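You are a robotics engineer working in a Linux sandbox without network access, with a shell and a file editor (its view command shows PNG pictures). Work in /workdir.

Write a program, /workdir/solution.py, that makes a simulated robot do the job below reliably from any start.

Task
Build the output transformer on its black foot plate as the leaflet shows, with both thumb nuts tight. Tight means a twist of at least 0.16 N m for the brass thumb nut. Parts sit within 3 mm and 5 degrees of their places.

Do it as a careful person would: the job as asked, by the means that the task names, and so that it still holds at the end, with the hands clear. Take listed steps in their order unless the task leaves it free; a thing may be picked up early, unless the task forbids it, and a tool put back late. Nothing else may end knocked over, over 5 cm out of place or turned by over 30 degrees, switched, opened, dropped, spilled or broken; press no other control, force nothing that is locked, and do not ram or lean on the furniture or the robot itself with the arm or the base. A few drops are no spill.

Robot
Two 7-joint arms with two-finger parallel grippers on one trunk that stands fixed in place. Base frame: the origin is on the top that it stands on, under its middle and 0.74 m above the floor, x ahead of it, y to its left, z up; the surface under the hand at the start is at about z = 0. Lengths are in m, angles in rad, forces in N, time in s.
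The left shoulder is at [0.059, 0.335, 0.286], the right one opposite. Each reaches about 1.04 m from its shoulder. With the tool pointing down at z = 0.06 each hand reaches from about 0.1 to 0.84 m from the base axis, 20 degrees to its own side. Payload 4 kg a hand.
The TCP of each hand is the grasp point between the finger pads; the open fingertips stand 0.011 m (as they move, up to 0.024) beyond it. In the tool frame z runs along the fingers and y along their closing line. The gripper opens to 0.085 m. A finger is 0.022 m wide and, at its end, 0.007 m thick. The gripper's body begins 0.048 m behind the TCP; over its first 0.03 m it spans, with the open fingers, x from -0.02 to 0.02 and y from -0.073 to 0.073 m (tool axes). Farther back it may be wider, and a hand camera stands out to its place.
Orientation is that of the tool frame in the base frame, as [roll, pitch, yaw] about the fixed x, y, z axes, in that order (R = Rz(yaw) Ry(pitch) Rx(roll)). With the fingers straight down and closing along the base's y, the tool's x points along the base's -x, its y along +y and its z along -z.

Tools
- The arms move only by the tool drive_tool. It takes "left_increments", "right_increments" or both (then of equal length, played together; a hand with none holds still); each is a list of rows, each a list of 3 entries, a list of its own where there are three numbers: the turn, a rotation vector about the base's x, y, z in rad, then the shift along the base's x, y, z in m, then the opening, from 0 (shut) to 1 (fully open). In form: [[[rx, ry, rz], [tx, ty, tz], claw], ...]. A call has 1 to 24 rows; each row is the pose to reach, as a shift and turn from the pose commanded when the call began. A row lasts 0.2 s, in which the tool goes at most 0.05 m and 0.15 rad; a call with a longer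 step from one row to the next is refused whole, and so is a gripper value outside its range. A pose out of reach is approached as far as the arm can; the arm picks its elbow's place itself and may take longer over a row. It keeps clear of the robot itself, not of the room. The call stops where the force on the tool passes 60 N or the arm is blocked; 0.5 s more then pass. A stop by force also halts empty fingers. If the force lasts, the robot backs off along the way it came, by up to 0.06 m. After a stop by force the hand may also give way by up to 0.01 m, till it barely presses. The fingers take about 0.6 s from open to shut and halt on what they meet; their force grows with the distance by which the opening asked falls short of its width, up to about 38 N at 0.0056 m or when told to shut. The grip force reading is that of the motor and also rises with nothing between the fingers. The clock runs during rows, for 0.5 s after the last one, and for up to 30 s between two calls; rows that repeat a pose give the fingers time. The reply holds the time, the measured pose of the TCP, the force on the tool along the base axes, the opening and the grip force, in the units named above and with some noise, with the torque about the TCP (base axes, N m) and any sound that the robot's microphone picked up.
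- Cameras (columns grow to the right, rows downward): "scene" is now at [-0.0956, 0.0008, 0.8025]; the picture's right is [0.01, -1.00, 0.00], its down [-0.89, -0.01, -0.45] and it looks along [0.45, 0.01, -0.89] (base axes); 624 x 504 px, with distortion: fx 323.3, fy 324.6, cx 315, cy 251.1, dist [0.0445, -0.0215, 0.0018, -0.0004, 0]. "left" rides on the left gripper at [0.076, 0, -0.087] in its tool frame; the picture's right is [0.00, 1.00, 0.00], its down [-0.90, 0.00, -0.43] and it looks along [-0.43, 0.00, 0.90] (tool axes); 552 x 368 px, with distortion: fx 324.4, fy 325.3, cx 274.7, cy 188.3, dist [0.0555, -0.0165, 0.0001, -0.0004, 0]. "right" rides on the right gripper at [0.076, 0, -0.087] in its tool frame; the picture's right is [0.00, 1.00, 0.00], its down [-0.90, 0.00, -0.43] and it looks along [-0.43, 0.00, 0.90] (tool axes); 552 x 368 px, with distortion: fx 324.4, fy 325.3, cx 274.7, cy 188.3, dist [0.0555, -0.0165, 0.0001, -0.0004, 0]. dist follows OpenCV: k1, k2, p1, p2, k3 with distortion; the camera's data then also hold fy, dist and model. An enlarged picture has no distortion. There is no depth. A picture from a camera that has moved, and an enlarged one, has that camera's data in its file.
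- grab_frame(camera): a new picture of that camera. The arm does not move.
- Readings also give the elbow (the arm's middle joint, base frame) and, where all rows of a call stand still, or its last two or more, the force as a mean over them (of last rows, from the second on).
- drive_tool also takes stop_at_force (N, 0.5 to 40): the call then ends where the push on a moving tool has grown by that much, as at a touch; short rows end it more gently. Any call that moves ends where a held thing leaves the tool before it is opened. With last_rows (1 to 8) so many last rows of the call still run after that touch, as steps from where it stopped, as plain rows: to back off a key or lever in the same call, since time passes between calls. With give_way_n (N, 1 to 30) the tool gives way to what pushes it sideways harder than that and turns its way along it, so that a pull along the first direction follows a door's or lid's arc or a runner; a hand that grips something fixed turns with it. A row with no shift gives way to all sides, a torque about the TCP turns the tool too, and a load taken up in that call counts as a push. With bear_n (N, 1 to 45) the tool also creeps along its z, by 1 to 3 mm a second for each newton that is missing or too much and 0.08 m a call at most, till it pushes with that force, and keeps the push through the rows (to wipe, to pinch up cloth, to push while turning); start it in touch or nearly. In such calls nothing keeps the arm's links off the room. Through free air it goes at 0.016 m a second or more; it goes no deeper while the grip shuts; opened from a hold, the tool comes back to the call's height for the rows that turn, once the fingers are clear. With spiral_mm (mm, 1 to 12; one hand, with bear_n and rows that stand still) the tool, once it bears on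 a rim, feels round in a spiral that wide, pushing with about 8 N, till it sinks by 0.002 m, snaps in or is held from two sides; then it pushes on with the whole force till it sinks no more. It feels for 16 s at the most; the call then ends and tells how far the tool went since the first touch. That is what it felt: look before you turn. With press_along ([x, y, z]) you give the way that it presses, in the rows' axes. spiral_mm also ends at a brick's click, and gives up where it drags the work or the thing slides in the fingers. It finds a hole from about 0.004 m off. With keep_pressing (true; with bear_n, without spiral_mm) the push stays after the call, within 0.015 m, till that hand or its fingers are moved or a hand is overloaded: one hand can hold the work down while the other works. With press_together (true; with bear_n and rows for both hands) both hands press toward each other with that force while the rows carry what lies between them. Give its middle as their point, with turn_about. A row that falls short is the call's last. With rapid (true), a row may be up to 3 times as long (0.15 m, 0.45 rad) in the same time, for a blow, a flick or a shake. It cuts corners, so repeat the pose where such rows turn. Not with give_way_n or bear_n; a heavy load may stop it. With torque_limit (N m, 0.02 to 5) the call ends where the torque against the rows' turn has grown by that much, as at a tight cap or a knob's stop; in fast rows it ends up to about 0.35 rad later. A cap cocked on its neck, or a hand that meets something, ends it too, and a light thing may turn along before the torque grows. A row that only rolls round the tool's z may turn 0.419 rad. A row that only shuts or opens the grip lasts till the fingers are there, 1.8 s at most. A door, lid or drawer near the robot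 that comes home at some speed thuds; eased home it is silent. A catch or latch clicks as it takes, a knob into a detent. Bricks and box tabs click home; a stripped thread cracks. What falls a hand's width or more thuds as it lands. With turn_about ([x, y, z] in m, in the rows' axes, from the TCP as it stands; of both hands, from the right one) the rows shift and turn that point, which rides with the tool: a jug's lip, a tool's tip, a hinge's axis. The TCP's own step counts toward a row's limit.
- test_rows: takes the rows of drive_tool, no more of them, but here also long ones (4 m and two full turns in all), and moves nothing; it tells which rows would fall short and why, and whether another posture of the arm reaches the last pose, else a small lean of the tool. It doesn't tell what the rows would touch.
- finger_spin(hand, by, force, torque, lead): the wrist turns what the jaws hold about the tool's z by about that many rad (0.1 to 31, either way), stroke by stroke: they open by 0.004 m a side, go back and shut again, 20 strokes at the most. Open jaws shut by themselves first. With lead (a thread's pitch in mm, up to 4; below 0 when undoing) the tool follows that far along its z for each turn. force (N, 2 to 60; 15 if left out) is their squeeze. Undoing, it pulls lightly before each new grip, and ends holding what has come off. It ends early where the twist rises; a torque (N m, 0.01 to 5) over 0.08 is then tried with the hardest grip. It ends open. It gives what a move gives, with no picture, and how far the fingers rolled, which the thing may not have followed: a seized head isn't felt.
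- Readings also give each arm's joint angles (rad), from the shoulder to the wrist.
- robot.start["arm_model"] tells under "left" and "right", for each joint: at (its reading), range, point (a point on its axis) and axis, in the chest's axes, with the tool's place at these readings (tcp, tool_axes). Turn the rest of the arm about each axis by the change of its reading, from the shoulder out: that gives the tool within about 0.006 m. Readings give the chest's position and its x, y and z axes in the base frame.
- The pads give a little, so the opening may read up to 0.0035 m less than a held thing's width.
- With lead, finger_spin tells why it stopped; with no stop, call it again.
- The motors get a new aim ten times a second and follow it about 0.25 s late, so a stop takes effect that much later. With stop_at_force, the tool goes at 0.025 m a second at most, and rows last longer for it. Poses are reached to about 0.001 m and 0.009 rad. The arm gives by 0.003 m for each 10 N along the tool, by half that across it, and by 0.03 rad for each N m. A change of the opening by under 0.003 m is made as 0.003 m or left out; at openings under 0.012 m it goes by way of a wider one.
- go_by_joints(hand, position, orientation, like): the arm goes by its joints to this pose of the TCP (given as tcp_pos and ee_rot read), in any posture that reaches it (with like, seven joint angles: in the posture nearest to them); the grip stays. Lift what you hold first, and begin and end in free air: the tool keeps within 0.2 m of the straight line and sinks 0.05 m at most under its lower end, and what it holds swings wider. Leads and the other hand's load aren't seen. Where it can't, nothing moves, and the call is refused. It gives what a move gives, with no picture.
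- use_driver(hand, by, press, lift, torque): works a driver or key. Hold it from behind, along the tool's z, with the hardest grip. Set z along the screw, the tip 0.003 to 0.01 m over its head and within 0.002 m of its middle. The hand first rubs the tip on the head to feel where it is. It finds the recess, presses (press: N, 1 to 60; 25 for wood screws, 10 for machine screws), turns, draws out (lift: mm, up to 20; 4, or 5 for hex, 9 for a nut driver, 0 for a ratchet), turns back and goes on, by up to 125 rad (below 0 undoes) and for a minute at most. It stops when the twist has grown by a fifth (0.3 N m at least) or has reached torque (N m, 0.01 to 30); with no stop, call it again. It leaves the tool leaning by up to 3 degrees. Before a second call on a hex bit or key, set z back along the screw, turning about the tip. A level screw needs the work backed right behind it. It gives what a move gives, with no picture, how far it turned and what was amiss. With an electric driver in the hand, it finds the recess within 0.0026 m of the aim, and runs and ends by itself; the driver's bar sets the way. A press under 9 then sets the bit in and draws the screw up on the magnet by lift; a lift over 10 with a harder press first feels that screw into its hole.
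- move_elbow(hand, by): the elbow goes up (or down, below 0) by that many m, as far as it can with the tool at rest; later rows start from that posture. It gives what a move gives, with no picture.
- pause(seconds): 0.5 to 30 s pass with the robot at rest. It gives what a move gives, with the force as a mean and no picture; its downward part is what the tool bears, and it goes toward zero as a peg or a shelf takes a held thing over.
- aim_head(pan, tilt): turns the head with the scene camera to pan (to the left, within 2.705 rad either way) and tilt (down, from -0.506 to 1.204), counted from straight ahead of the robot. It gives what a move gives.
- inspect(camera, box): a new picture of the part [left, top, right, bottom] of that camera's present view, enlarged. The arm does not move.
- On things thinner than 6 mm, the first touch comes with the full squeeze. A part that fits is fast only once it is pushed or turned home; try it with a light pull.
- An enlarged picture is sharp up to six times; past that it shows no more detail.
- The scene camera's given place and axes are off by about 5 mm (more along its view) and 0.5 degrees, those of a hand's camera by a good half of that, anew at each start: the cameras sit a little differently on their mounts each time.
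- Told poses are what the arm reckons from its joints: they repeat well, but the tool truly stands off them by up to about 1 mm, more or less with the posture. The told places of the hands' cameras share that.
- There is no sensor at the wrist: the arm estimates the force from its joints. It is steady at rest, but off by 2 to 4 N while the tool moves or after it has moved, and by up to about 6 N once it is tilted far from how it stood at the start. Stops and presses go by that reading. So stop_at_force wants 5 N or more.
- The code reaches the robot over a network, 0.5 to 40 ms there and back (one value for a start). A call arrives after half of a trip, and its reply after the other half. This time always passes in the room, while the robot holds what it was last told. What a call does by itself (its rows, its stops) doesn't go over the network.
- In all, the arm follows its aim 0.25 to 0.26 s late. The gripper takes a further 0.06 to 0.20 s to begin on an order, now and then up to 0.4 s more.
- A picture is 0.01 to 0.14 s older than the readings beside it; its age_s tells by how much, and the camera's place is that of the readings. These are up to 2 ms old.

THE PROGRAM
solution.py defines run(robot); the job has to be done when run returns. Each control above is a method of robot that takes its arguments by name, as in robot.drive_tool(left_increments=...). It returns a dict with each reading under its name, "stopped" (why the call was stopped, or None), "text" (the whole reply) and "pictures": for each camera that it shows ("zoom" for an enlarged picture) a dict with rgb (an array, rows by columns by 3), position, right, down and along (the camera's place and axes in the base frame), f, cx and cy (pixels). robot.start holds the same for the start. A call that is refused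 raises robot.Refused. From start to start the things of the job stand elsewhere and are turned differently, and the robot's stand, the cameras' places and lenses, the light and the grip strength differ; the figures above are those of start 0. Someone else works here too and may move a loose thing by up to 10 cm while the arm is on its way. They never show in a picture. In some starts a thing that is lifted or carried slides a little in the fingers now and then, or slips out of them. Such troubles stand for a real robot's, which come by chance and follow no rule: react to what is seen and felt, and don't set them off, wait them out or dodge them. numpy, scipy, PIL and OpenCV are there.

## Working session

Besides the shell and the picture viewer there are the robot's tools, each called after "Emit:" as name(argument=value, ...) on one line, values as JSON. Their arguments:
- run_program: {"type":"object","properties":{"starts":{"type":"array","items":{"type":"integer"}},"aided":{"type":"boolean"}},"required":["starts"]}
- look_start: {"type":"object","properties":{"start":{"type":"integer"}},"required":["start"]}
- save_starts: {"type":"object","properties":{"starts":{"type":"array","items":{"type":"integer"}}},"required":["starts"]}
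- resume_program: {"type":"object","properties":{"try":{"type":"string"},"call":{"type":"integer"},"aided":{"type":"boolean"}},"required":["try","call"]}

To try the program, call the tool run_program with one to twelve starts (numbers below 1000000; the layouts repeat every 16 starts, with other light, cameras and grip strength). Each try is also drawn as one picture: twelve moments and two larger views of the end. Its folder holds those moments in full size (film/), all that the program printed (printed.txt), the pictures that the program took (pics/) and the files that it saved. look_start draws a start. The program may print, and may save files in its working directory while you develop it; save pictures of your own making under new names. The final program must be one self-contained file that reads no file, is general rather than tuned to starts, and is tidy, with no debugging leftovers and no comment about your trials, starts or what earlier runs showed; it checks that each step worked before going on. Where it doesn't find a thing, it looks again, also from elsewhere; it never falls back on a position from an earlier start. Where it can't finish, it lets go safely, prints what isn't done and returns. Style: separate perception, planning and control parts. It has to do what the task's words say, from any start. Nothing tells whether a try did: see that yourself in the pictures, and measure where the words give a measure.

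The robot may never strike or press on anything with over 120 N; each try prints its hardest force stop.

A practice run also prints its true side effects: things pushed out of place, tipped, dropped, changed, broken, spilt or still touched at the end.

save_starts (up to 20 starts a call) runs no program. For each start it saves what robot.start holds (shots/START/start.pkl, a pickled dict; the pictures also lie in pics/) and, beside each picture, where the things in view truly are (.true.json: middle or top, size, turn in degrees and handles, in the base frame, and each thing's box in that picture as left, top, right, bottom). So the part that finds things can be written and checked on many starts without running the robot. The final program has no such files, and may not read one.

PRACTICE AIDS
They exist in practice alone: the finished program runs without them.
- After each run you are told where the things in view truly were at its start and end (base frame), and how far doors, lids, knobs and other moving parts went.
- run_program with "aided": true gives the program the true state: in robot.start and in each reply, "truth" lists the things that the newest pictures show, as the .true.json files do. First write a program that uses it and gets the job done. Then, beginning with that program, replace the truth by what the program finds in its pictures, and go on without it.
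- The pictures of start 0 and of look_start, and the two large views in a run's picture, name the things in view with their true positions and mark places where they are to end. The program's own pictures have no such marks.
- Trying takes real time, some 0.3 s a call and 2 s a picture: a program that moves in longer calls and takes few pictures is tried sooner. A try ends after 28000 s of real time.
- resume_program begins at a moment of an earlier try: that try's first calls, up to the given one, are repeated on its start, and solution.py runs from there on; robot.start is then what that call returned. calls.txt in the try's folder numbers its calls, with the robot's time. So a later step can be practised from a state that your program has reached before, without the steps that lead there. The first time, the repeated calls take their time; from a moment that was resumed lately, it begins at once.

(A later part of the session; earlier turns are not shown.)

```bash
cd /workdir && cat src/35_world.py src/37_survey.py
```

```text
# ======================================================================================
# Perception: where the parts are
# ======================================================================================

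LOOSE = spread(0.01, 0.006, 0.15, 0.2)
HELD = np.array([4 * MM, 1.2 * MM, 2 * MM, 0.015, 0.1, 0.015])
CERTAIN, SURE, LIKELY, POSSIBLE = 0.97, 0.88, 0.72, 0.55  # grades of merit


class Thing:
    """Something with a place, and the room to be left round it."""

    def __init__(self, shape, T, margin=0.0):
        self.shape, self.T, self.margin = shape, T, margin


class Part(Thing):
    def __init__(self, kind, T):
        super().__init__(kind.shape, T, 1.5 * MM)
        self.kind, self.failed_grips = kind, []


class World:
    """What has been seen of the bench. The foot plate comes first among the things that are built."""

    def __init__(self, shoulders):
        self.table, self.mast = Thing(TABLE, pose()), Thing(MAST, pose(), 0.015)
        self.bases = [Thing(ARM_BASE, pose(shoulder * [1, 1, 0]), 0.015) for shoulder in shoulders]
        self.board = self.foot = self.clutter = None
        self.surfaces, self.furniture = [self.table], [self.mast]
        self.leaflets, self.stands, self.loose, self.built = [], [], [], []

    def furnish(self, board, leaflets):
        self.board, self.clutter = Thing(BOARD, board), Thing(BEYOND_MAT, board)
        self.surfaces = [self.table, self.board]
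        self.stands = [Thing(shape, board @ T) for _, shape, T in STANDS]
        self.leaflets = [Thing(LEAFLET, T, 4 * MM) for T in leaflets]
        self.furniture = [self.mast, self.clutter, Thing(WALL, board, 0.02), *self.leaflets]

    def things(self, besides=None):
        everything = self.surfaces + self.furniture + self.bases + self.stands + self.built + self.loose
        return [thing for thing in everything if thing is not besides]

    def blockers(self, besides=None):
        """The shapes that can hide something from a camera."""
        movable = [(thing.shape, thing.T) for thing in self.built + self.loose + self.leaflets if thing is not besides]
        return movable + [(BOARD_BULK, self.board.T), (MAST_FOOT, self.mast.T)] + [(ARM_FOOT, base.T) for base in self.bases]

    def missing(self):
        """How many parts of each kind are neither built in nor known to lie anywhere."""
        known = collections.Counter(part.kind for part in self.built[1:] + self.loose)
        return collections.Counter(step.kind for step in STEPS) - known

    def past_board(self, point):
        """How far a point lies beyond the board's rim (negative on the board), and the way outward there."""
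        local = apply(inverse(self.board.T), point)
        beyond = np.abs(local[:2]) - BOARD.high[:2]
        axis = int(beyond.argmax())
        return float(beyond[axis]), self.board.T[:3, axis] * math.copysign(1, local[axis])

    def ground(self, point):
        """The height of the board or the table under a point."""
        return BOARD_TOP * MM if self.past_board(point)[0] < 0 else 0.0

    def sunk(self, points):
        """How deep the deepest of the points lies in the table or the board; negative if all are above them."""
        over = BOARD.solids[0].side_distance(apply(inverse(self.board.T), points)) < -1 * MM
        return float((over * BOARD_TOP * MM - points[:, 2]).max())

    def floor(self, point):
        """The height of the uppermost fixed surface under a point."""
        tops = [thing.T[2, 3] + solid.centre[2] + solid.half[2] * thing.T[2, 2] for thing in self.stands + self.built
                for solid in thing.shape.solids if solid.side_distance(apply(inverse(thing.T), point)) < 0]
        return max(tops, default=self.ground(point))

    def rest(self, kind, R, point):
        """The pose of a part that lies over a point. On a stand, the clamp's lips hang down beside it."""
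        floor = self.floor(point)
        if kind is CLAMP and R[2, 2] > 0.9 and floor > self.ground(point):
            return pose([*point[:2], floor + CLAMP.shape.high[2]], R)
        return lying(kind, R, point, floor)


@functools.cache
def attitudes(kind, thoroughness):
    """Orientations to look for: 0 upright, 1 every way in which the part can lie level, 2 any way at all."""
    rests = [rest for rest, _ in kind.rests[:None if thoroughness else 1]]
    if thoroughness and kind in (CLAMP, TERMINAL):
        rests.append(INVERTED)
    step = np.clip(4.5 * MM / kind.shape.reach, 0.06, 0.3) * (1.5 if thoroughness == 2 else 1)
    if thoroughness == 2:
        ups = unit(grid(*[[-1, -0.4, 0, 0.4, 1]] * 3))
        rests = [swing(up + 1e-6 * EX, EZ) for up in ups if norm(up) > 0.5]
    found = []
    for rest in rests:
        alike = np.array([rest @ S[:3, :3] for S in kind.symmetries])
        if all((alike[:, 2] @ other[2]).max() < 0.95 for other, _ in found):
            period = 2 * math.pi / (np.abs(alike[:, 2] - rest[2]).max(axis=1) < 0.01).sum()
            found.append((rest, np.arange(0, period, step) if period > 1 else [0.0]))
    return [rot(EZ * spin) @ rest for rest, spins in found for spin in spins]


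def lying(kind, R, point, floor):
    return pose([*point[:2], floor + kind.height(R)], R)


def level_poses(kind, point, world):
    return [world.rest(kind, R, point) for R in attitudes(kind, 1)]


def slanting_poses(kind, point, world):
    """Ways in which a part with its middle over that point can lie with one side up on the board's rim."""
    beyond, outward = world.past_board(point)
    poses = []
    for R in attitudes(kind, 1):
        reach = float((kind.shape.skin @ R.T @ outward).max())
        if -0.012 < beyond < reach + 0.012:
            for run in (1.8 * reach, 1.1 * reach):
                slope = math.asin(min(BOARD_TOP * MM / run, 0.8))
                poses.append(lying(kind, rot(np.cross(EZ, outward) * slope) @ R, point, 0))
    return poses


def share_shown(shape, T, view):
    """The share of a shape's edges that are within the picture and not behind anything known."""
    return len(outline(view, shape, T)[0]) / max(1, len(outline(view, shape, T, use_blockers=False)[0]))


def merit(kind, fit, view):
    """About 1 for a right fit; less where few edges bear it out, little of the part shows or its colour is wrong."""
    points = apply(fit.T, kind.shape.inside)
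    colours = view.colours(points[~view.blocked(points)])
    colours = colours[~glaring(colours)]
    wrong = np.median(stray(colours, kind.colour)) - 1 if len(colours) > 0.1 * len(points) else 0.0
    return fit.quality / kind.clarity * min(1.0, share_shown(kind.shape, fit.T, view) / 0.6) - 0.5 * max(0.0, wrong)


def settled(kind, fit, views, world):
    """The fit again with the part resting on the bench, and level if the pictures allow that."""
    view, up = views[0], fit.T[2, :3]
    axis = np.eye(3)[np.abs(up).argmax()]
    if kind.turned and not axis[2]:
        axis = unit(up * [1, 1, 0])
    R = swing(fit.T[:3, :3] @ axis * np.sign(axis @ up), EZ) @ fit.T[:3, :3]
    sunk = world.sunk(apply(fit.T, kind.shape.skin))
    options = [(fit.T[:3, :3], fit.T[2, 3] + sunk, 0.15)] if sunk > 1 * MM or len(views) == 1 else []
    if angle_between(R[2], up) < 0.05 + 1.5 * MM / kind.shape.reach + 0.3 * (len(views) == 1):
        options = [(R, world.rest(kind, R, fit.T[:3, 3])[2, 3], 0.003), (R, fit.T[2, 3], 0.003)][:1 + (sunk < 0)] + options
    for R, height, tip in options:
        if abs(height - fit.T[2, 3]) < 0.03 * view.depth(fit.T[:3, 3]):
            start = pose(view.on_plane(view.project(fit.T[:3, 3]), height), R)
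            again = refine(kind.shape, start, views, spread(5 * MM, 0.6 * MM, tip, 0.1), 1.5 * MM)
            if again.quality > fit.quality - (0.12 if sunk > 2 * MM else 0.05):
                return again
    return fit


def follow(kind, T, views, world, reach=0.015, thoroughness=2):
    """Find a part near a pose; the newest picture comes first. None if it isn't there."""
    point, cell = T[:3, 3], np.clip(kind.shape.reach / 25, 0.7 * MM, 1.5 * MM)
    stages = [lambda: [nudged(T, np.r_[0, 0, 0, EZ * a]) for a in (0, -0.1, 0.1)],
              lambda: level_poses(kind, point, world),
              lambda: slanting_poses(kind, point, world),
              lambda: [pose(point, R) for R in attitudes(kind, 2)]]
    best, to_beat = None, POSSIBLE
    for stage in stages[:4 if kind.turned else (1, 3, 4)[thoroughness]]:
        guesses = stage()
        fit = locate(kind.shape, guesses, views, LOOSE, reach, cell, 7, colour=kind.colour) if guesses else None
        worth = merit(kind, fit, views[0]) if fit else 0.0
        if worth > to_beat:
            best, to_beat = fit, worth + 0.03
        if to_beat > CERTAIN and not kind.turned:
            break
    if best is not None:
        best = settled(kind, best, views, world)
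        best.T, best.merit = kind.nearest(best.T, T), merit(kind, best, views[0])
    return best


def find_in_hand(kind, expected, views):
    """Find a held part in pictures reckoned in the tool's frame. It may have slid or swung between the pads."""
    best = refine(kind.shape, expected, views, HELD, 2.0 * MM)
    if best.quality < 0.7:
        pivot = pose(EZ * (fingertip(kind.size[1]) - 4 * MM))
        guesses = [shifted(pivot @ turn(EY * a) @ inverse(pivot) @ expected, EZ * z * MM)
                   for a in np.radians(np.arange(-48, 49, 4)) for z in (-3, 0, 3, 6, 10)]
        other = locate(kind.shape, guesses, views, HELD, 0.012, keep=6)
        best = other if other is not None and other.quality > best.quality + 0.03 else best
    return best


def find_near_seat(kind, seat, views):
    """Find a part that may have stuck on the way to its seat, or lies askew; None if it isn't there."""
    tips = [np.zeros(3)] + [a * seat[:3, axis] for axis in (0, 1) for a in (-0.4, -0.2, 0.2, 0.4)]
    guesses = [nudged(seat, np.r_[EZ * z * MM, tip + EZ * spin]) for z in range(0, 41, 4) for tip in tips
               for spin in ((0,) if kind.turned else (-0.12, 0, 0.12))]
    fit = locate(kind.shape, guesses, views, LOOSE, 0.02, keep=8, colour=kind.colour)
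    return fit if fit is not None and merit(kind, fit, views[0]) > LIKELY else None


def find_nut(seat, board, views):
    """Find a nut on its stud. Each camera is first set right by the terminal board, which makes the height exact."""
    aligned = []
    for view in views:
        view, nut = copy.copy(view), [(NUT.shape, shifted(seat, EZ * z * MM)) for z in (0, 7)]
        seen = refine(board.shape, board.T, [view.without(nut)], spread(3 * MM, 0.01 * MM, 1e-4, 0.01))
        view.camera, view.slop = shifted(view.camera, board.T[:3, 3] - seen.T[:3, 3]), 0.02 * MM
        aligned.append(view)
    fits = [refine(NUT.shape, shifted(seat, EZ * z * MM), aligned, spread(1 * MM, 3 * MM, 0.02, 0.02), 2 * MM)
            for z in (0, 2, 4, 6, 8)]
    best = max(fits, key=lambda fit: fit.quality)
    return best if merit(NUT, best, aligned[0]) > 0.4 else None


# ======================================================================================
# Perception: searching the bench
# ======================================================================================

BENCH = spread(0.02, 0.02, 0.02, 0.05)


def find_board(view):
    places = grid(np.arange(0.2, 0.56, 0.07), np.arange(-0.35, 0.36, 0.07), np.arange(-0.3, 0.31, 0.05) - math.pi / 2)
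    fit = locate(BOARD, [pose([x, y, 0], rot(EZ * a)) for x, y, a in places], [view],
                 spread(0.02, 0.006, 0.01, 0.05), 0.04, 0.006, 10, 0.003)
    return on_table(fit.T) if fit is not None and fit.quality > 0.5 else None


def find_leaflets(view, board):
    """The leaflets that lean behind the board and beside it."""
    fits = []
    for x in np.arange(-0.75, 0.2, 0.15):
        guesses = [board @ pose([x, 0.16, LEAFLET_FOOT], rot(EZ * a) @ rot(EX * LEAFLET_LEAN))
                   for a in np.arange(-0.3, 0.31, 0.03)]
        fits.append(locate(LEAFLET, guesses, [view], np.array([0.02, 0.02, 0.002, 0.01, 0.01, 0.05]), 0.09, 0.006, 2, 0.003))
    found = []
    for fit in sorted(filter(None, fits), key=lambda fit: -fit.quality):
        if fit.quality > 0.6 and all(norm(fit.T[:3, 3] - T[:3, 3]) > 0.35 for T in found):
            found.append(fit.T)
    return found


def find_foot(view, expected, reach):
    guesses = [nudged(expected, np.r_[EZ * z, EZ * a]) for z in (-0.006, 0, 0.006) for a in (-0.025, 0, 0.025)]
    fit = locate(FOOT, guesses, [view], BENCH, reach, keep=3, finest=0.5 * MM)
    return fit if fit is not None and fit.quality > 0.5 else None


class Patch:
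    """A level rectangle of the bench, given by its frame and half its sides."""

    def __init__(self, T, half):
        self.T, self.half = T, np.array(half)
        self.middle = T[:3, 3]
        self.corners = apply(T, grid(SIDES, SIDES, [0]) * [*half, 0])

    def split(self, columns, rows):
        half = self.half / [columns, rows]
        middles = (2 * grid(range(columns), range(rows)) + 1) * half - self.half
        return [Patch(self.T @ pose([x, y, 0]), half) for x, y in middles]

    def holds(self, point):
        return bool((np.abs(apply(inverse(self.T), point)[:2]) <= self.half).all())


def leads(kind, sights, world, thoroughness):
    """Poses at which a part may lie, each with the view that suggests it: on its stand, then the likeliest first."""
    cell, found = np.clip(kind.shape.reach / 16, 1.2 * MM, 2.5 * MM), []
    stands = [world.board.T @ T for owner, _, T in STANDS if owner is kind]
    for view, windows in sights:
        for window in windows:
            ground = np.mean([world.ground(corner) for corner in window.corners])
            guesses = [lying(kind, R, window.middle, ground) for R in attitudes(kind, thoroughness)]
            scored = search(view, kind.shape, guesses, window.half.max() + 0.008, cell, 3, kind.colour, 0.4 * kind.shape.reach)
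            for T in (T for T in stands if window.holds(T[:3, 3])):
                on_stand = search(view, kind.shape, [world.rest(kind, T[:3, :3], T[:3, 3])], 0.008, cell, 1, kind.colour)
                scored += [(score + 1, P) for score, P in on_stand]
            found += [(score, T, view) for score, T in scored]
    for _, T, view in sorted(found, key=lambda lead: -lead[0]):
        height = world.rest(kind, T[:3, :3], T[:3, 3])[2, 3]
        yield pose(view.on_plane(view.project(T[:3, 3]), height), T[:3, :3]), view


def pick_out(sights, world, thoroughness, least, decoys):
    """Add missing parts of at least that merit to the world, from views given with the windows to search in them."""
    sights = [(view.without(world.blockers()), windows) for view, windows in sights]
    doubtful = []
    for kind in sorted(world.missing(), key=lambda kind: kind.colour is GREY):
        tried = [decoy for decoy in decoys if decoy.kind is kind]
        for T, view in leads(kind, sights, world, thoroughness if kind.turned else min(thoroughness, 1)):
            if not world.missing()[kind] or len(tried) > len(decoys) + (16, 10, 4)[thoroughness]:
                break
            if taken(Part(kind, T), tried + world.loose, 0.5):
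                continue
            tried.append(Part(kind, T))
            fit = follow(kind, T, [view], world, 0.012, thoroughness)
            if fit is not None and fit.merit > least:
                part = Part(kind, fit.T)
                doubtful.append((fit.merit - 0.2 * taken(part, [world.clutter], 0.5), part))
                if doubtful[-1][0] > CERTAIN and not taken(part, world.built + world.loose):
                    world.loose.append(part)
    for worth, part in sorted(doubtful, key=lambda item: -item[0]):
        if worth > least and world.missing()[part.kind] and not taken(part, world.built + world.loose + world.bases):
            world.loose.append(part)


def taken(part, others, share=0.15):
    """Whether a part would have to lie inside one of the others by that share of its bulk, or in its very place."""
    return any((other.shape.distance(apply(inverse(other.T) @ part.T, part.shape.inside)) < 0).mean() > share
               or (other.shape is part.shape and norm(part.T[:3, 3] - other.T[:3, 3]) < max(part.kind.size[2] / 2, 4 * MM))
               for other in others)


def forget_moved(views, world):
    """Drop those loose parts from the world that the views ought to show and don't."""
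    for part in list(world.loose):
        shown = [view.without(world.blockers(part)) for view in views if view.frames(view.project(part.T[:3, 3]), 20)]
        view = max(shown, key=lambda view: share_shown(part.shape, part.T, view), default=None)
        if view is not None and share_shown(part.shape, part.T, view) > 0.8:
            if follow(part.kind, part.T, [view], world, 0.008, 0) is None:
                world.loose.remove(part)
```

```bash
cd /workdir && cat src/40_kinematics.py src/45_planner.py
```

```text
# ======================================================================================
# Planning
# ======================================================================================

class Chain:
    """One arm's kinematics. Postures keep the elbow straight up, away from walls and leaflets."""

    def __init__(self, model, chest):
        self.home = np.array(model["at"])
        self.low, self.high = np.array(model["range"]).T
        self.points = apply(chest, model["point"])
        self.axes = unit(np.array(model["axis"]) @ chest[:3, :3].T)
        self.tool = chest @ pose(model["tcp"], Rotation.from_matrix(np.array(model["tool_axes"]).T).as_matrix())
        self.shoulder = self.points[1]
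        self.upper_arm = norm(self.points[3] - self.points[1])
        self.forearm = norm(self.points[5] - self.points[3])
        self.hand = norm(self.tool[:3, 3] - self.points[5])

    def forward(self, q):
        """The tool's pose, and a point and the axis of each joint."""
        turns = Rotation.from_rotvec(self.axes * (q - self.home)[:, None]).as_matrix()
        R, p = np.eye(3), np.zeros(3)
        points, axes = np.empty((7, 3)), np.empty((7, 3))
        for i in range(7):
            points[i], axes[i] = R @ self.points[i] + p, R @ self.axes[i]
            R = R @ turns[i]
            p = points[i] - R @ self.points[i]
        return pose(p, R) @ self.tool, points, axes

    def solve(self, tool, seed=None):
        """Joint angles for a pose of the tool, or None where it is out of reach."""
        q = self.first_guess(tool) if seed is None else np.array(seed)
        if q is None:
            return None
        free = [0, 1, 3, 4, 5, 6]
        for _ in range(25):
            reached, points, axes = self.forward(q)
            error = difference(tool, reached) * [1, 1, 1, 0.3, 0.3, 0.3]
            if norm(error) < 2e-4:
                if seed is None:
                    q = (q + math.pi) % (2 * math.pi) - math.pi
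                return q if self.slack(q) > 0 else None
            J = np.hstack([np.cross(axes, reached[:3, 3] - points), 0.3 * axes])[free].T
            step = np.linalg.solve(J.T @ J + 1e-5 * np.eye(6), J.T @ error)
            q[free] += step * min(1.0, 0.5 / np.abs(step).max())
        return None

    def first_guess(self, tool):
        wrist = tool[:3, 3] - self.hand * tool[:3, 2] - self.shoulder
        a, b, c = self.upper_arm, self.forearm, norm(wrist)
        if not 0.2 < c < a + b:
            return None
        bend = math.acos((c * c - a * a - b * b) / (2 * a * b))
        lean = angle_between(wrist, EZ) - math.acos((a * a + c * c - b * b) / (2 * a * c))
        q = np.array([math.atan2(wrist[1], wrist[0]) * self.axes[0, 2], lean, 0, bend, 0, math.pi - lean - bend, 0])
        reached, _, axes = self.forward(q)
        x = swing(tool[:3, 2], reached[:3, 2]) @ tool[:3, 0]
        q[6] = math.atan2(np.cross(reached[:3, 0], x) @ axes[6], reached[:3, 0] @ x)
        return q

    def slack(self, q):
        """How far the posture is from the nearest joint limit or from a stretched elbow."""
        margins = np.minimum(q - self.low, self.high - q) - [0.05, 0.05, 0.05, 0.03, 0.05, 0.05, 0.1]
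        return float(min(margins.min(), q[3] - 0.3))


TRAVEL_HEIGHT = 0.142  # of the lowest point of hand and load: over the studs and their nuts
READY = 0.06           # how far behind a grip the hand stops to look
FINGER_ROOM, PALM_ROOM, LINK_RADIUS = 1.0 * MM, 5 * MM, 0.055
RELEASE = 6 * MM       # how much wider than a part the jaws open to let go of it
STEEPEST = 1.1


def tool_down(yaw, lean=0.0):
    return rot(EZ * yaw) @ np.diag([-1.0, 1.0, -1.0]) @ rot(EY * lean)


def backed_off(tool, distance):
    return shifted(tool, -distance * tool[:3, 2])


def aloft(tool, opening, load=None):
    """The tool's pose raised, if need be, to the height at which it travels."""
    shapes = [(fingers(opening), tool), (PALM, tool)] + ([(load.shape, tool @ load.T)] if load else [])
    lowest = min(apply(T, shape.skin)[:, 2].min() for shape, T in shapes)
    return shifted(tool, EZ * max(0.0, TRAVEL_HEIGHT - lowest))


class Grip:
    """A way to take a part: the arm, its tool's pose, the part's width there and how far the jaws open."""

    def __init__(self, arm, tool, width, opening, cost):
        self.arm, self.tool, self.width, self.opening, self.cost = arm, tool, width, opening, cost


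class Placing:
    """A way to put a held part down: its pose there, and how far above that the fingers must let go."""

    def __init__(self, T, drop, cost):
        self.T, self.drop, self.cost = T, drop, cost


class Planner:
    """Chooses grips, places and routes that are within reach and clear of everything known."""

    def __init__(self, world, arms):
        self.world, self.arms = world, arms

    def hand_clear(self, tool, opening, besides=None, load=None, extra=0.0):
        shapes = [(fingers(opening), tool, FINGER_ROOM), (PALM, tool, PALM_ROOM)]
        if load:
            shapes.append((load.shape, tool @ load.T, FINGER_ROOM))
        return not any(collide(shape, T, thing.shape, thing.T,
                               room + thing.margin + (0 if thing in self.world.surfaces else extra))
                       for thing in self.world.things(besides) for shape, T, room in shapes)

    def links_clear(self, arm, joints):
        _, points, _ = arm.chain.forward(joints)
        shares = np.linspace(0, 1, 9)[:, None]
        links = np.vstack([points[1] + shares[3:] * (points[3] - points[1]), points[3] + shares * (points[5] - points[3])])
        other = self.arms[1 - self.arms.index(arm)]
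        if np.linalg.norm(links[:, None] - other.parked_points, axis=2).min() < LINK_RADIUS + 0.1:
            return False
        return not any(thing.shape.touches(apply(inverse(thing.T), links), LINK_RADIUS + thing.margin)
                       for thing in self.world.furniture)

    def posture(self, arm, *tools):
        """Joint angles for the first pose, if the arm can pass through all of them; else None."""
        first = joints = arm.chain.solve(tools[0])
        for tool in tools[1:]:
            joints = None if joints is None else arm.chain.solve(tool, joints)
        if joints is None or not (self.links_clear(arm, first) and self.links_clear(arm, joints)):
            return None
        return first

    def effort(self, arm, start, joints):
        """A cost for a long way and for a posture near the arm's limits."""
        return 0.08 * np.abs(joints - start).max() + 2 * max(0.0, 0.25 - arm.chain.slack(joints))

    def line_clear(self, start, end, opening, besides=None, load=None):
        count = math.ceil(norm(end[:3, 3] - start[:3, 3]) / 0.015)
        return all(self.hand_clear(shifted(start, (end[:3, 3] - start[:3, 3]) * (i + 1) / count), opening, besides, load)
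                   for i in range(count))

    def plan(self, part, goals, lean, shunned):
        """The best grip from which the part can be put at one of the goals, or None."""
        best = None
        for cost, R, width in sorted(self.orientations(part, goals, lean), key=lambda item: item[0]):
            if best and cost + 0.15 >= best.cost:
                break
            for arm in self.arms:
                if any(g.arm is arm and norm(rotvec(g.tool[:3, :3].T @ R)) < 0.2 for g in shunned):
                    continue
                for grip, joints in itertools.islice(self.grips(arm, part, R, width), 3):
                    grip.cost += cost
                    if best and grip.cost >= best.cost:
                        break
                    placing = self.placing(arm, joints, part, inverse(grip.tool) @ part.T, width, goals, lean, 6)
                    if placing:
                        grip.cost += placing.cost
                        best = grip if best is None or grip.cost < best.cost else best
                        break
        return best

    @staticmethod
    def orientations(part, goals, lean):
        """The tool's orientations with the pads flat on the part, each with a cost for leaning and the width."""
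        kind, R = part.kind, part.T[:3, :3]
        downs = np.unique(np.round([-(goal @ S)[2, :3] for goal in goals for S in kind.symmetries], 3), axis=0)
        if kind.turned:
            across = np.cross(EZ, R[:, 2]) if abs(R[2, 2]) < 0.995 else np.cross(EX, R[:, 2])
            closings = [(rot(R[:, 2] * a) @ unit(across), kind.size[1]) for a in np.radians(np.arange(0, 360, 15))]
        else:
            closings = [(s * R @ axis, kind.size @ axis) for axis in kind.closings for s in SIDES]
        for y, width in closings:
            square = R[:, 2] if abs(R[:, 2] @ y) < 0.5 else R[:, 1]
            for angle in np.radians(np.arange(0, 360, 7.5)):
                z = rot(y * angle) @ square
                taking, giving = angle_between(z, -EZ), math.acos(np.clip((downs @ (R.T @ z)).max(), -1, 1))
                if taking < STEEPEST and giving < lean:
                    yield 1.5 * taking ** 2 + 1.5 * giving ** 2 + 2 * giving, np.column_stack([np.cross(y, z), y, z]), width

    def grips(self, arm, part, R, width):
        """Grips in that orientation that are clear and within reach, the deepest and most central first."""
        kind = part.kind
        middle = pose(part.T[:3, 3] - R[:, 2] * (fingertip(width) - kind.depths[0]), R)
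        ready = backed_off(middle, READY)
        joints = self.posture(arm, aloft(ready, FULL_OPENING), ready, middle)
        if joints is None or not self.hand_clear(ready, width, part):
            return
        options = [(0.2 * k + abs(x) * 50 + c, depth, x, min(width + gap, FULL_OPENING), extra)
                   for k, depth in enumerate(kind.depths) for x in np.array([0] if kind is NUT else [0, -4, 4, -8, 8]) * MM
                   for gap, extra, c in ((12 * MM, 5 * MM, 0), (10 * MM, 0, 0.4), (5 * MM, 0, 1.0))]
        for cost, depth, x, opening, extra in sorted(options):
            tool = shifted(middle, R[:, 2] * (depth - kind.depths[0]) + R[:, 0] * x)
            if not (self.hand_clear(tool, width, part) and self.hand_clear(tool, opening, part, extra=extra)):
                continue
            ready = backed_off(tool, READY)
            if (self.line_clear(tool, ready, opening, part) and self.line_clear(ready, aloft(ready, opening), opening, part)
                    and self.line_clear(tool, aloft(tool, width), width, part)):
                yield Grip(arm, tool, width, opening, cost + self.effort(arm, arm.joints, joints)), joints

    def placing(self, arm, joints, part, hold, width, goals, lean, most_drop=9):
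        """The best way to put a part, held like that, at one of the goals; or None."""
        options = []
        for T in (goal @ S for goal in goals for S in part.kind.symmetries):
            tool = T @ inverse(hold)
            guess = arm.chain.first_guess(tool) if tilt_of(tool) < lean else None
            if guess is not None:
                options.append((self.effort(arm, joints, guess) + 3 * tilt_of(tool) ** 2, T, tool))
        for cost, T, tool in sorted(options, key=lambda item: item[0])[:24]:
            high = aloft(tool, width, Thing(part.shape, hold))
            reached = self.posture(arm, high, tool)
            if reached is None or arm.chain.slack(reached) < 0.08:
                continue
            for drop in np.arange(most_drop + 1) * MM:
                low = shifted(tool, EZ * drop)
                if self.hand_clear(low, width, part) and self.hand_clear(low, width + RELEASE, part):
                    if self.line_clear(low, high, width + RELEASE, part):
                        return Placing(T, drop, cost + 30 * drop)
                    break
        return None

    def resting_places(self, part, as_it_is=False):
        """Poses on free, level spots in front of both arms, in which the part lies nearer to upright or as it is."""
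        kind, world = part.kind, self.world
        spots = []
        for spot in grid(np.arange(0.15, 0.5, 0.02), np.arange(-0.2, 0.21, 0.02), [0.0]):
            spot[2] = world.ground(spot)
            rooms = [thing.shape.distance(apply(inverse(thing.T), spot + EZ * z)) - thing.margin
                     for thing in world.things(part) if thing not in world.surfaces for z in (0.01, 0.06)]
            room = min(min(rooms), abs(world.past_board(spot)[0]) + 0.02) - kind.shape.reach
            if room > 0.022:
                spots.append((min(room, 0.06) - 0.1 * norm(spot[:2] - [0.3, 0]), spot))
        chosen = []
        for _, spot in sorted(spots, key=lambda item: -item[0]):
            if len(chosen) < 3 and all(norm(spot - other) > 0.07 for other in chosen):
                chosen.append(spot)
        wanted = max(0, kind.turns_left(part.T) - 1)
        rests = [part.T[:3, :3]] if as_it_is else [rest for rest, turns in kind.rests if turns == wanted]
        spins = [0.0] if kind.turned and not as_it_is else np.arange(0, 2 * math.pi, math.pi / 4)
        return [lying(kind, rot(EZ * spin) @ rest, spot, spot[2]) for spot in chosen for rest in rests for spin in spins]

    def route(self, arm, tool):
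        """Postures that take the arm to a pose without touching anything, the last being the goal; or None."""
        start, goal = arm.joints, arm.chain.solve(tool)
        if goal is None:
            return None
        for rise, pull in ((0, 0), (0.04, 0), (0.04, 0.08), (0.1, 0.04), (0.18, 0.06), (0.26, 0.1)):
            for vias in ([(start + goal) / 2], [start, goal]) if rise else ([],):
                path = [start] + [self.raised(arm, q, rise, pull) for q in vias] + [goal]
                if all(q is not None for q in path) and all(self.sweep_clear(arm, a, b) for a, b in zip(path, path[1:])):
                    return path[1:]
        return None

    @staticmethod
    def raised(arm, joints, rise, pull):
        tool = arm.chain.forward(joints)[0]
        inward = (arm.chain.shoulder - tool[:3, 3]) * [1, 1, 0]
        return arm.chain.solve(shifted(tool, EZ * rise + unit(inward) * np.clip(norm(inward) - 0.3, 0, pull)), joints)

    def sweep_clear(self, arm, start, end):
        length = np.abs(end - start) @ [0.6, 0.6, 0.4, 0.5, 0.3, 0.3, 0.1]
        for share in np.linspace(0, 1, math.ceil(length / 0.02) + 1)[1:-1]:
            joints = start + share * (end - start)
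            extra = min(0.012, 0.15 * length * min(share, 1 - share) - 0.004)
            if not (self.links_clear(arm, joints)
                    and self.hand_clear(arm.chain.forward(joints)[0], arm.opening, load=arm.load, extra=extra)):
                return False
        return True

    def vantage(self, arm, point, distance, yaws, leans):
        """The handiest clear pose from which the arm's camera sees a point from that far; or None."""
        options = []
        for yaw, lean in itertools.product(yaws, leans):
            R = tool_down(yaw, lean)
            sight = arm.mount[:3, 3] + distance * unit([-0.35, 0, 1])
            tool = aloft(pose(point - R @ sight, R), arm.opening)
            joints = self.posture(arm, tool)
            if joints is not None:
                slant = angle_between(apply(tool, arm.mount[:3, 3]) - point, EZ)
                options.append((self.effort(arm, arm.joints, joints) + 0.5 * slant ** 2, tool))
        return next((tool for _, tool in sorted(options, key=lambda item: item[0])
                     if self.hand_clear(tool, arm.opening, extra=0.015)), None)

    def aside(self, arm, tool, side):
        """A clear pose a little to the side of this one, for a view from another angle."""
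        for distance in side * np.array([0.045, -0.045, 0.02, -0.02]):
            beside = shifted(tool, unit(tool[:3, 1] * [1, 1, 0]) * distance)
            if self.posture(arm, beside) is not None and self.hand_clear(beside, FULL_OPENING, extra=0.01):
                return beside
        return tool
```

```bash
cd /workdir && cat src/50_arm.py src/55_pilot.py; cat dev/hook.py
```

```text
# ======================================================================================
# Control: the robot's arms and cameras
# ======================================================================================

ROW_TIME, MOST_ROWS = 0.2, 24


class Setback(Exception):
    """Something went wrong that another attempt may put right."""


class Link:
    """The robot and its latest readings."""

    def __init__(self, robot):
        self.robot, self.readings = robot, robot.start

    def call(self, name, **arguments):
        try:
            reply = getattr(self.robot, name)(**arguments)
        except self.robot.Refused as refusal:
            raise Setback(f"{name} was refused: {refusal}") from refusal
        if "left_tcp_pos" in reply:
            self.readings = reply
        return reply

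    def enlarge(self, camera, wide, points, margin):
        """A picture of that part of a camera's wide view which holds the points."""
        pixels = wide.project(points)
        middle = (pixels.min(axis=0) + pixels.max(axis=0)) / 2
        extent = np.ptp(pixels, axis=0) + 2 * margin * wide.scale(points.mean(axis=0))
        half = np.clip((extent / wide.size).max(), 1 / 6, 1) * wide.size / 2
        middle = np.clip(middle, half, wide.size - half)
        box = np.round(np.r_[middle - half, middle + half]).astype(int).tolist()
        return self.call("inspect", camera=camera, box=box)["pictures"]["zoom"]


class Arm:
    """One arm with its hand and camera."""

    def __init__(self, link, side):
        self.link, self.side = link, side
        start = link.robot.start
        self.chain = Chain(start["arm_model"][side], pose(start["chest position"], np.array(start["chest axes"]).T))
        self.wide = View(start["pictures"][side])
        self.mount = inverse(self.tool) @ self.wide.camera
        self.correction = np.eye(4)
        self.claw, self.load, self.load_width, self.parked = 1.0, None, 0.0, False
        self.parking = np.array([0.1 * self.chain.axes[0, 2], -0.2, 0, 1.45, 0, 1.2, 0])
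        tool, points, _ = self.chain.forward(self.parking)
        self.parked_points = np.vstack([np.linspace(a, b, 6) for a, b in
                                        itertools.pairwise([points[1], points[3], points[5], tool[:3, 3]])])

    def reading(self, name):
        return self.link.readings[f"{self.side}_{name}"]

    @property
    def tool(self):
        return pose(self.reading("tcp_pos"), Rotation.from_euler("xyz", self.reading("ee_rot")).as_matrix())

    @property
    def joints(self):
        return np.array(self.reading("joint angles"))

    @property
    def opening(self):
        return self.reading("grip_width")

    @property
    def lost_load(self):
        return self.load is not None and self.opening < self.load_width - 5 * MM

    def drive(self, steps, **options):
        """Play steps (shift and turn from where the call begins); returns why it stopped, if it did."""
        rows = [[step[3:].tolist(), step[:3].tolist(), self.claw] for step in steps]
        self.parked = False
        return self.link.call("drive_tool", **{f"{self.side}_increments": rows}, **options)["stopped"]

    def glide(self, target, speed=0.16, **options):
        """Go in a straight line, easing in and out; returns why it stopped short, if it did."""
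        step = difference(target, self.tool)
        count = max(1, math.ceil(max(norm(step[:3]) / speed, norm(step[3:]) / 0.4) / ROW_TIME))
        paces = np.ones(count) if options or count < 3 else np.r_[0.5, np.ones(count - 1), 0.5]
        shares, count = np.r_[0, np.cumsum(paces)] / paces.sum(), len(paces)
        for first in range(0, count, MOST_ROWS):
            stopped = self.drive([step * (s - shares[first]) for s in shares[first + 1:first + 1 + MOST_ROWS]], **options)
            if stopped:
                return stopped
        return None

    def move(self, target, speed=0.16):
        """Glide through free air."""
        stopped = self.glide(target, speed)
        if stopped or norm(difference(target, self.tool)[:3]) > 4 * MM:
            raise Setback(f"the {self.side} arm stopped short: {stopped}")

    def swing_to(self, joints, tool=None):
        """Go by the joints, in stages where the arm swings far round its base."""
        start = self.joints
        count = max(1, math.ceil(abs(joints[0] - start[0]) / 1.1))
        self.parked = False
        for i in range(1, count + 1):
            like = start + (joints - start) * i / count
            T = tool if i == count and tool is not None else self.chain.forward(like)[0]
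            stopped = self.link.call("go_by_joints", hand=self.side, position=T[:3, 3].tolist(), like=like.tolist(),
                                     orientation=Rotation.from_matrix(T[:3, :3]).as_euler("xyz").tolist())["stopped"]
            if stopped:
                raise Setback(f"the {self.side} arm stopped short: {stopped}")

    def set_jaws(self, opening):
        self.claw = min(1.0, opening / FULL_OPENING)
        self.drive([np.zeros(6)])

    def look(self, points, margin, blockers):
        """An enlarged view of the points, with the fingers among what may hide them."""
        tool = self.tool
        self.wide.camera = tool @ self.mount @ self.correction
        picture = self.link.enlarge(self.side, self.wide, np.atleast_2d(points), margin)
        return View(picture, self.correction, [*blockers, (fingers(self.opening), tool)])


# ======================================================================================
# Control: getting about and looking around
# ======================================================================================

class Pilot:
    """Takes the hands about the bench, one at a time, without touching anything."""

    def __init__(self, robot):
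        self.link = Link(robot)
        self.arms = [Arm(self.link, side) for side in ("left", "right")]
        self.world = World([arm.chain.shoulder for arm in self.arms])
        self.planner = Planner(self.world, self.arms)

    def unfold(self):
        for arm in self.arms:
            arm.move(shifted(arm.tool, [-0.04, 0, max(0.0, 0.38 - arm.tool[2, 3])]))
        self.park_both()

    def rise(self, arm):
        high = aloft(arm.tool, arm.opening, arm.load)
        if high[2, 3] > arm.tool[2, 3] + 2 * MM:
            arm.move(high)

    def park(self, arm):
        if not arm.parked:
            self.rise(arm)
            joints = np.r_[arm.parking[:6], np.clip(arm.joints[6], -2.8, 2.8)]
            if arm.tool[2, 3] < 0.3:
                raised = self.planner.raised(arm, arm.joints, 0.32 - arm.tool[2, 3], 0.1)
                if raised is not None and not self.planner.sweep_clear(arm, arm.joints, joints):
                    arm.swing_to(raised)
            arm.swing_to(joints)
            arm.parked = True

    def park_both(self):
        for arm in self.arms:
            self.park(arm)

    def travel(self, arm, tool):
        """Take the tool to a pose at travelling height, with the other arm out of the way."""
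        self.park(self.arms[1 - self.arms.index(arm)])
        self.rise(arm)
        path = self.planner.route(arm, tool)
        if path is None and not arm.parked:
            self.park(arm)
            path = self.planner.route(arm, tool)
        if path is None:
            raise Setback("there is no clear way")
        for joints in path[:-1]:
            arm.swing_to(joints)
        arm.swing_to(path[-1], tool)

    def approach(self, arm, tool):
        """Take the tool to a pose: straight if that is near, else by way of the travelling height."""
        step = difference(tool, arm.tool)
        if (norm(step[:3]) > 0.16 or norm(step[3:]) > 0.12 or abs(arm.joints[2]) > 0.3
                or not self.planner.line_clear(pose(arm.tool[:3, 3], tool[:3, :3]), tool, arm.opening, load=arm.load)):
            self.travel(arm, aloft(tool, arm.opening, arm.load))
        if norm(difference(tool, arm.tool)[:3]) > 2.5 * MM:
            arm.move(tool)

    def go_to_see(self, point, distance):
        """Bring a hand's camera over a point, with the jaws open; returns that arm, or None if neither can."""
        for arm in sorted(self.arms, key=lambda arm: norm(arm.chain.shoulder - point)):
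            tool = self.planner.vantage(arm, point, distance, np.arange(0, 6.2, math.pi / 6), (-0.5, -0.25, 0, 0.25, 0.5))
            if tool is not None and self.planner.route(arm, tool) is not None:
                self.travel(arm, tool)
                arm.set_jaws(FULL_OPENING)
                return arm
        return None

    def look(self, arm, points, margin, besides=None):
        """A hand camera's view of the points, in which everything known but one thing counts as in the way."""
        load = [(arm.load.shape, arm.tool @ arm.load.T)] if arm.load else []
        return arm.look(points, margin, self.world.blockers(besides) + load)

    def look_from_both_sides(self, arm, tool, groups, margin, besides):
        """Views of groups of points on the foot plate, from either side of a tool's line of approach."""
        views = []
        for k, points in enumerate(groups):
            points = apply(self.world.foot.T, points)
            for side in SIDES[::1 - 2 * k]:
                sight = tool[:3, :3] @ unit([-0.22, 0.24 * side, 1])
                eye, middle = apply(tool, arm.mount[:3, 3]), points.mean(axis=0)
                self.approach(arm, shifted(tool, middle + sight * (eye[2] - middle[2]) / sight[2] - eye))
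                views.append(self.look(arm, points, margin, besides))
        return views


class Scout:
    """Finds the bench and the parts on it, with the head's camera and with those of the hands."""

    def __init__(self, pilot):
        self.pilot, self.link, self.world = pilot, pilot.link, pilot.world
        self.correction, self.decoys = np.eye(4), []

    def head_view(self):
        return View(self.link.call("grab_frame", camera="scene")["pictures"]["scene"], self.correction)

    def find_bench(self):
        """Find the kit board, the leaflets and the foot plate, and learn how each camera truly sits."""
        world = self.world
        for pan, tilt in ((0.1, 1.1), (0.5, 1.05), (-0.3, 1.05), (0.1, 0.9), (0.3, 1.2)):
            self.link.call("aim_head", pan=pan, tilt=tilt)
            board = find_board(self.head_view())
            if board is None:
                continue
            self.link.call("aim_head", pan=0.5 * math.atan2(board[1, 3], 0.4), tilt=min(tilt + 0.05, 1.2))
            wide = self.furnish(board)
            close = self.link.enlarge("scene", wide, apply(board @ FOOT_POCKET, FOOT.corners), 0.03)
            foot = find_foot(View(close, self.correction), board @ FOOT_POCKET, 0.025)
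            if foot is not None and world.leaflets:
                break
        else:
            raise Setback("the kit board with its foot plate and leaflet isn't seen")
        world.foot = Thing(FOOT, on_table(foot.T))
        world.built.append(world.foot)
        for arm in self.pilot.arms:
            self.calibrate_hand(arm)
        self.pilot.park_both()
        self.furnish(world.foot.T @ inverse(FOOT_POCKET))

    def align_head(self, views, board, finest):
        """Set the head's camera right by views of the board, given its place."""
        shift = board @ inverse(refine(BOARD, board, views, BENCH, 5 * finest, finest).T)
        for view in views:
            view.camera = shift @ view.camera
        self.correction = inverse(views[0].told) @ views[0].camera

    def furnish(self, board):
        """Note the board's place and that of the furniture round it; returns the head's view."""
        wide = self.head_view()
        self.align_head([wide], board, 3 * MM)
        self.world.furnish(board, find_leaflets(wide, board) or [leaflet.T for leaflet in self.world.leaflets])
        return wide

    def calibrate_hand(self, arm):
        """Look at the foot plate from several sides to learn how a hand's camera truly sits."""
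        foot, sightings = self.world.foot, []
        middle = apply(foot.T, EZ * 0.05)
        outward = math.atan2(*(middle - arm.chain.shoulder)[1::-1])
        for yaw, lean, distance in ((1.1, 0, 0.3), (2.0, 0.25, 0.26), (3.1, -0.2, 0.28), (4.2, 0.1, 0.25), (5.1, -0.1, 0.3),
                                    (3.7, 0, 0.32), (2.6, 0, 0.24), (1.5, -0.15, 0.28)):
            tool = self.pilot.planner.vantage(arm, middle, distance, outward + yaw + np.array([0, -0.3, 0.3]), [lean])
            if tool is not None and len(sightings) < 5:
                self.pilot.travel(arm, tool)
                view = self.pilot.look(arm, apply(foot.T, FOOT.corners), 0.008, foot)
                fit = find_foot(view, foot.T, 0.02)
                if fit is not None:
                    sightings.append((view, fit))
        if len(sightings) < 3:
            raise Setback(f"the {arm.side} camera doesn't make out the foot plate")
        arm.correction, T = calibrate(sightings)
        for view, _ in sightings:
            view.camera = view.told @ arm.correction
        arm.correction, foot.T = calibrate([(view, refine(FOOT, T, [view], BENCH, 1.5 * MM, 0.5 * MM))
                                            for view, _ in sightings])

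    def from_head(self, tiles):
        """Enlarged views of tiles of the bench, each with its windows, taken with both arms drawn back."""
        self.pilot.park_both()
        wide = self.head_view()
        views = [View(self.link.enlarge("scene", wide, tile.corners, 0.05), self.correction) for tile in tiles]
        self.align_head(views, self.world.board.T, 1.2 * MM)
        return [(view, tile.split(3, 2)) for view, tile in zip(views, tiles)]

    def from_hand(self, tile):
        """The same of one tile, from whichever hand can get over it."""
        arm = self.pilot.go_to_see(tile.middle, 0.38)
        return [(self.pilot.look(arm, quarter.corners, 0.05), quarter.split(2, 2)) for quarter in tile.split(2, 2)] if arm else []

    def search(self, wanted):
        """Search ever more widely and thoroughly, for as long as wanted() holds."""
        world = self.world
        middle = world.board.T @ pose([0, -0.075, 0])
        tiles = Patch(middle, (0.42, 0.345)).split(3, 3)
        sights = self.from_head(tiles)
        forget_moved([view for view, _ in sights], world)
        for thoroughness, least in ((0, SURE), (1, 0.82)):
            pick_out(sights, world, thoroughness, least, self.decoys)
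        hidden = sorted(tiles, key=lambda tile: min(norm(tile.middle - base.T[:3, 3] * [3, 1.4, 0]) for base in world.bases))
        for tile in hidden:
            if wanted():
                close = self.from_hand(tile)
                for thoroughness, least in ((0, SURE), (1, 0.82)):
                    pick_out(close, world, thoroughness, least, [])
                sights += close
        if wanted():
            pick_out(sights, world, 2, LIKELY, self.decoys)

    def find(self, kind):
        """The loose part of a kind that lies nearest to the foot plate."""
        def parts():
            return [part for part in self.world.loose if part.kind is kind]

        if not parts():
            self.search(lambda: not parts())
        if not parts():
            raise Setback(f"no {kind.name} is seen")
        return min(parts(), key=lambda part: len(part.failed_grips) + norm(part.T[:3, 3] - self.world.foot.T[:3, 3]))


# ---- development hooks (not part of the final program)
import pickle, time, traceback, os
np.set_printoptions(precision=2, suppress=True, linewidth=200)
DEV = dict(n=0, fits=[], t0=time.time(), link=None, truth={})
def _draw(view, shape, T, text):
    w = 480; s = w / view.rgb.shape[1]
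    im = cv2.resize(np.clip(view.rgb, 0, 255).astype(np.uint8), None, fx=s, fy=s, interpolation=cv2.INTER_AREA)
    if T is not None:
        for u in outline(view, shape, T)[1]:
            cv2.circle(im, tuple(np.round(((u + .5) * s - .5) * 16).astype(int).tolist()), 10, (255, 0, 255), -1, cv2.LINE_AA, 4)
    cv2.putText(im, text, (2, 12), 0, .42, (0, 0, 0), 3); cv2.putText(im, text, (2, 12), 0, .42, (255, 255, 255), 1)
    os.makedirs('fits', exist_ok=True); cv2.imwrite('fits/%03d.jpg' % DEV['n'], im[..., ::-1]); DEV['n'] += 1
import builtins
def say(*a):
    with open('log.txt', 'a') as f: builtins.print('%6.1f' % DEV['link'].readings['t'], *a, file=f)
def print(*a, **k):
    say(*a)
    if not str(a[0]).startswith(' '): builtins.print(*[str(x)[:110] for x in a])
_depth = [0]
def _wrap_fit(name, get):
    f = globals()[name]
    def g(*a, **k):
        _depth[0] += 1; t = time.time()
        try: r = f(*a, **k)
        finally: _depth[0] -= 1
        if not _depth[0]:
            shape, T0, views = get(a)
            n0 = DEV['n']
            for v in views[:4]: _draw(v, shape, T0 if r is None else r.T, '%d %s q%.2f' % (DEV['n'], name, -1 if r is None else r.quality))
            if r is None: say('  ', name, '#%d' % n0, None)
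            else: say('  ', name, '#%d' % n0, 'q%.2f' % r.quality + ('' if r.merit is None else ' m%.2f' % r.merit), 'at', r.T[:3, 3] * 1e3, 'moved', difference(r.T, T0) * 1e3, '%.1fs' % (time.time() - t))
        return r
    globals()[name] = g
_wrap_fit('refine', lambda a: (a[0], a[1], a[2]))
_wrap_fit('locate', lambda a: (a[0], a[1][len(a[1]) // 2], a[2]))
_wrap_fit('follow', lambda a: (a[0].shape, a[1], a[2][:1]))
_wrap_fit('find_nut', lambda a: (NUT.shape, a[0], a[2]))
_pick = pick_out
def pick_out(sights, world, *a):
    _depth[0] += 1; t = time.time(); before = list(world.loose)
    try: _pick(sights, world, *a)
    finally: _depth[0] -= 1
    say('   pick_out', a[:2], len(sights), '%.1fs' % (time.time() - t), [(p.kind.name, (p.T[:3, 3] * 1e3).round().tolist(), round(math.degrees(math.acos(min(1, p.T[2, 2]))))) for p in world.loose if p not in before], 'missing', [k.name for k in world.missing()])
_forget = forget_moved
def forget_moved(views, world):
    _depth[0] += 1; before = list(world.loose)
    try: _forget(views, world)
    finally: _depth[0] -= 1
    say('   forgot', [(p.kind.name, (p.T[:3, 3] * 1e3).round().tolist()) for p in before if p not in world.loose])
_wrap_fit('find_in_hand', lambda a: (a[0].shape, a[1], a[2]))
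_call = Link.call
def _logged(self, name, **k):
    DEV['link'] = self; DEV['calls'] = DEV.get('calls', 0) + 1
    r = _call(self, name, **k)
    for t in r.get('truth', []): DEV['truth'][(t['name'], tuple(t['centre']))] = t
    if name in ('drive_tool', 'go_by_joints', 'finger_spin'):
        h = k.get('hand') or ('left' if 'left_increments' in k else 'right')
        opts = {a: b for a, b in k.items() if a in ('stop_at_force', 'bear_n', 'spiral_mm')}
        if r['stopped'] or opts or VERBOSE:
            say('     [%d]' % DEV['calls'], name, h[0], opts or '', np.array(r[h + '_tcp_pos']) * 1e3, 'F', r[h + '_ft_force'], 'w', r[h + '_grip_width'], 'q3 %.2f' % r[h + '_joint angles'][2], r['stopped'] or '')
    return r
Link.call = _logged
_plan = Planner.plan
def _plan_logged(self, part, goals, lean, shunned):
    t = time.time(); g = _plan(self, part, goals, lean, shunned)
    say('   plan', part.kind.name, len(goals), None if g is None else (g.arm.side, 'cost %.2f' % g.cost, 'tilt %.0f' % math.degrees(tilt_of(g.tool)), 'yaw %.0f' % math.degrees(heading(g.tool)), 'open %.0f' % (g.opening * 1e3), (inverse(g.tool) @ part.T)[:3, 3] * 1e3), '%.1fs' % (time.time() - t))
    return g
Planner.plan = _plan_logged
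_init = Setback.__init__
def _setback(self, *a):
    _init(self, *a); say('!! SETBACK', *a)
Setback.__init__ = _setback
VERBOSE = False
_CONST = {n: v for n, v in list(globals().items()) if isinstance(v, (Kind, Shape))}
class _P(pickle.Pickler):
    def persistent_id(self, o):
        if isinstance(o, Step): return ('step', STEPS.index(o))
        if isinstance(o, (Kind, Shape)):
            for n, v in _CONST.items():
                if v is o: return ('c', n)
                if isinstance(v, Kind) and v.shape is o: return ('s', n)
        if o is DEV['link'].robot: return ('robot', '')
        if isinstance(o, type) and globals().get(o.__name__) is o and o.__module__ == Kind.__module__: return ('t', o.__name__)
class _U(pickle.Unpickler):
    def persistent_load(self, k):
        return STEPS[k[1]] if k[0] == 'step' else DEV['robot'] if k[0] == 'robot' else globals()[k[1]].shape if k[0] == 's' else globals()[k[1]]
def save_state(b, tag):
    with open('state_%s_%d.pkl' % (tag, DEV['calls']), 'wb') as f: _P(f).dump(b)
def load_state(robot, path):
    DEV['robot'] = robot; b = _U(open(path, 'rb')).load(); DEV['link'] = b.pilot.link; b.pilot.link.readings = robot.start; DEV['calls'] = int(path[:-4].split('_')[-1])
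    return b

def _staged(name):
    f = getattr(Builder, name)
    def g(self, *a):
        tag = STEPS.index(a[0]) if a else 14
        say('STEP', tag, a[0].kind.name if a else name, DEV['calls']); save_state(self, tag)
        return f(self, *a)
    setattr(Builder, name, g)
_staged('advance'); _staged('fasten')
_run = run
RESUME = None
def run(robot):
    try:
        if RESUME:
            b = load_state(robot, RESUME)
            try: b.build()
            except Setback as e: print('gave up', e)
            b.stand_down()
        else: _run(robot)
    except Exception:
        say(traceback.format_exc()); print(traceback.format_exc().splitlines()[-1])
    print('sim %.0f s, real %.0f s' % (DEV['link'].readings['t'], time.time() - DEV['t0']))
```

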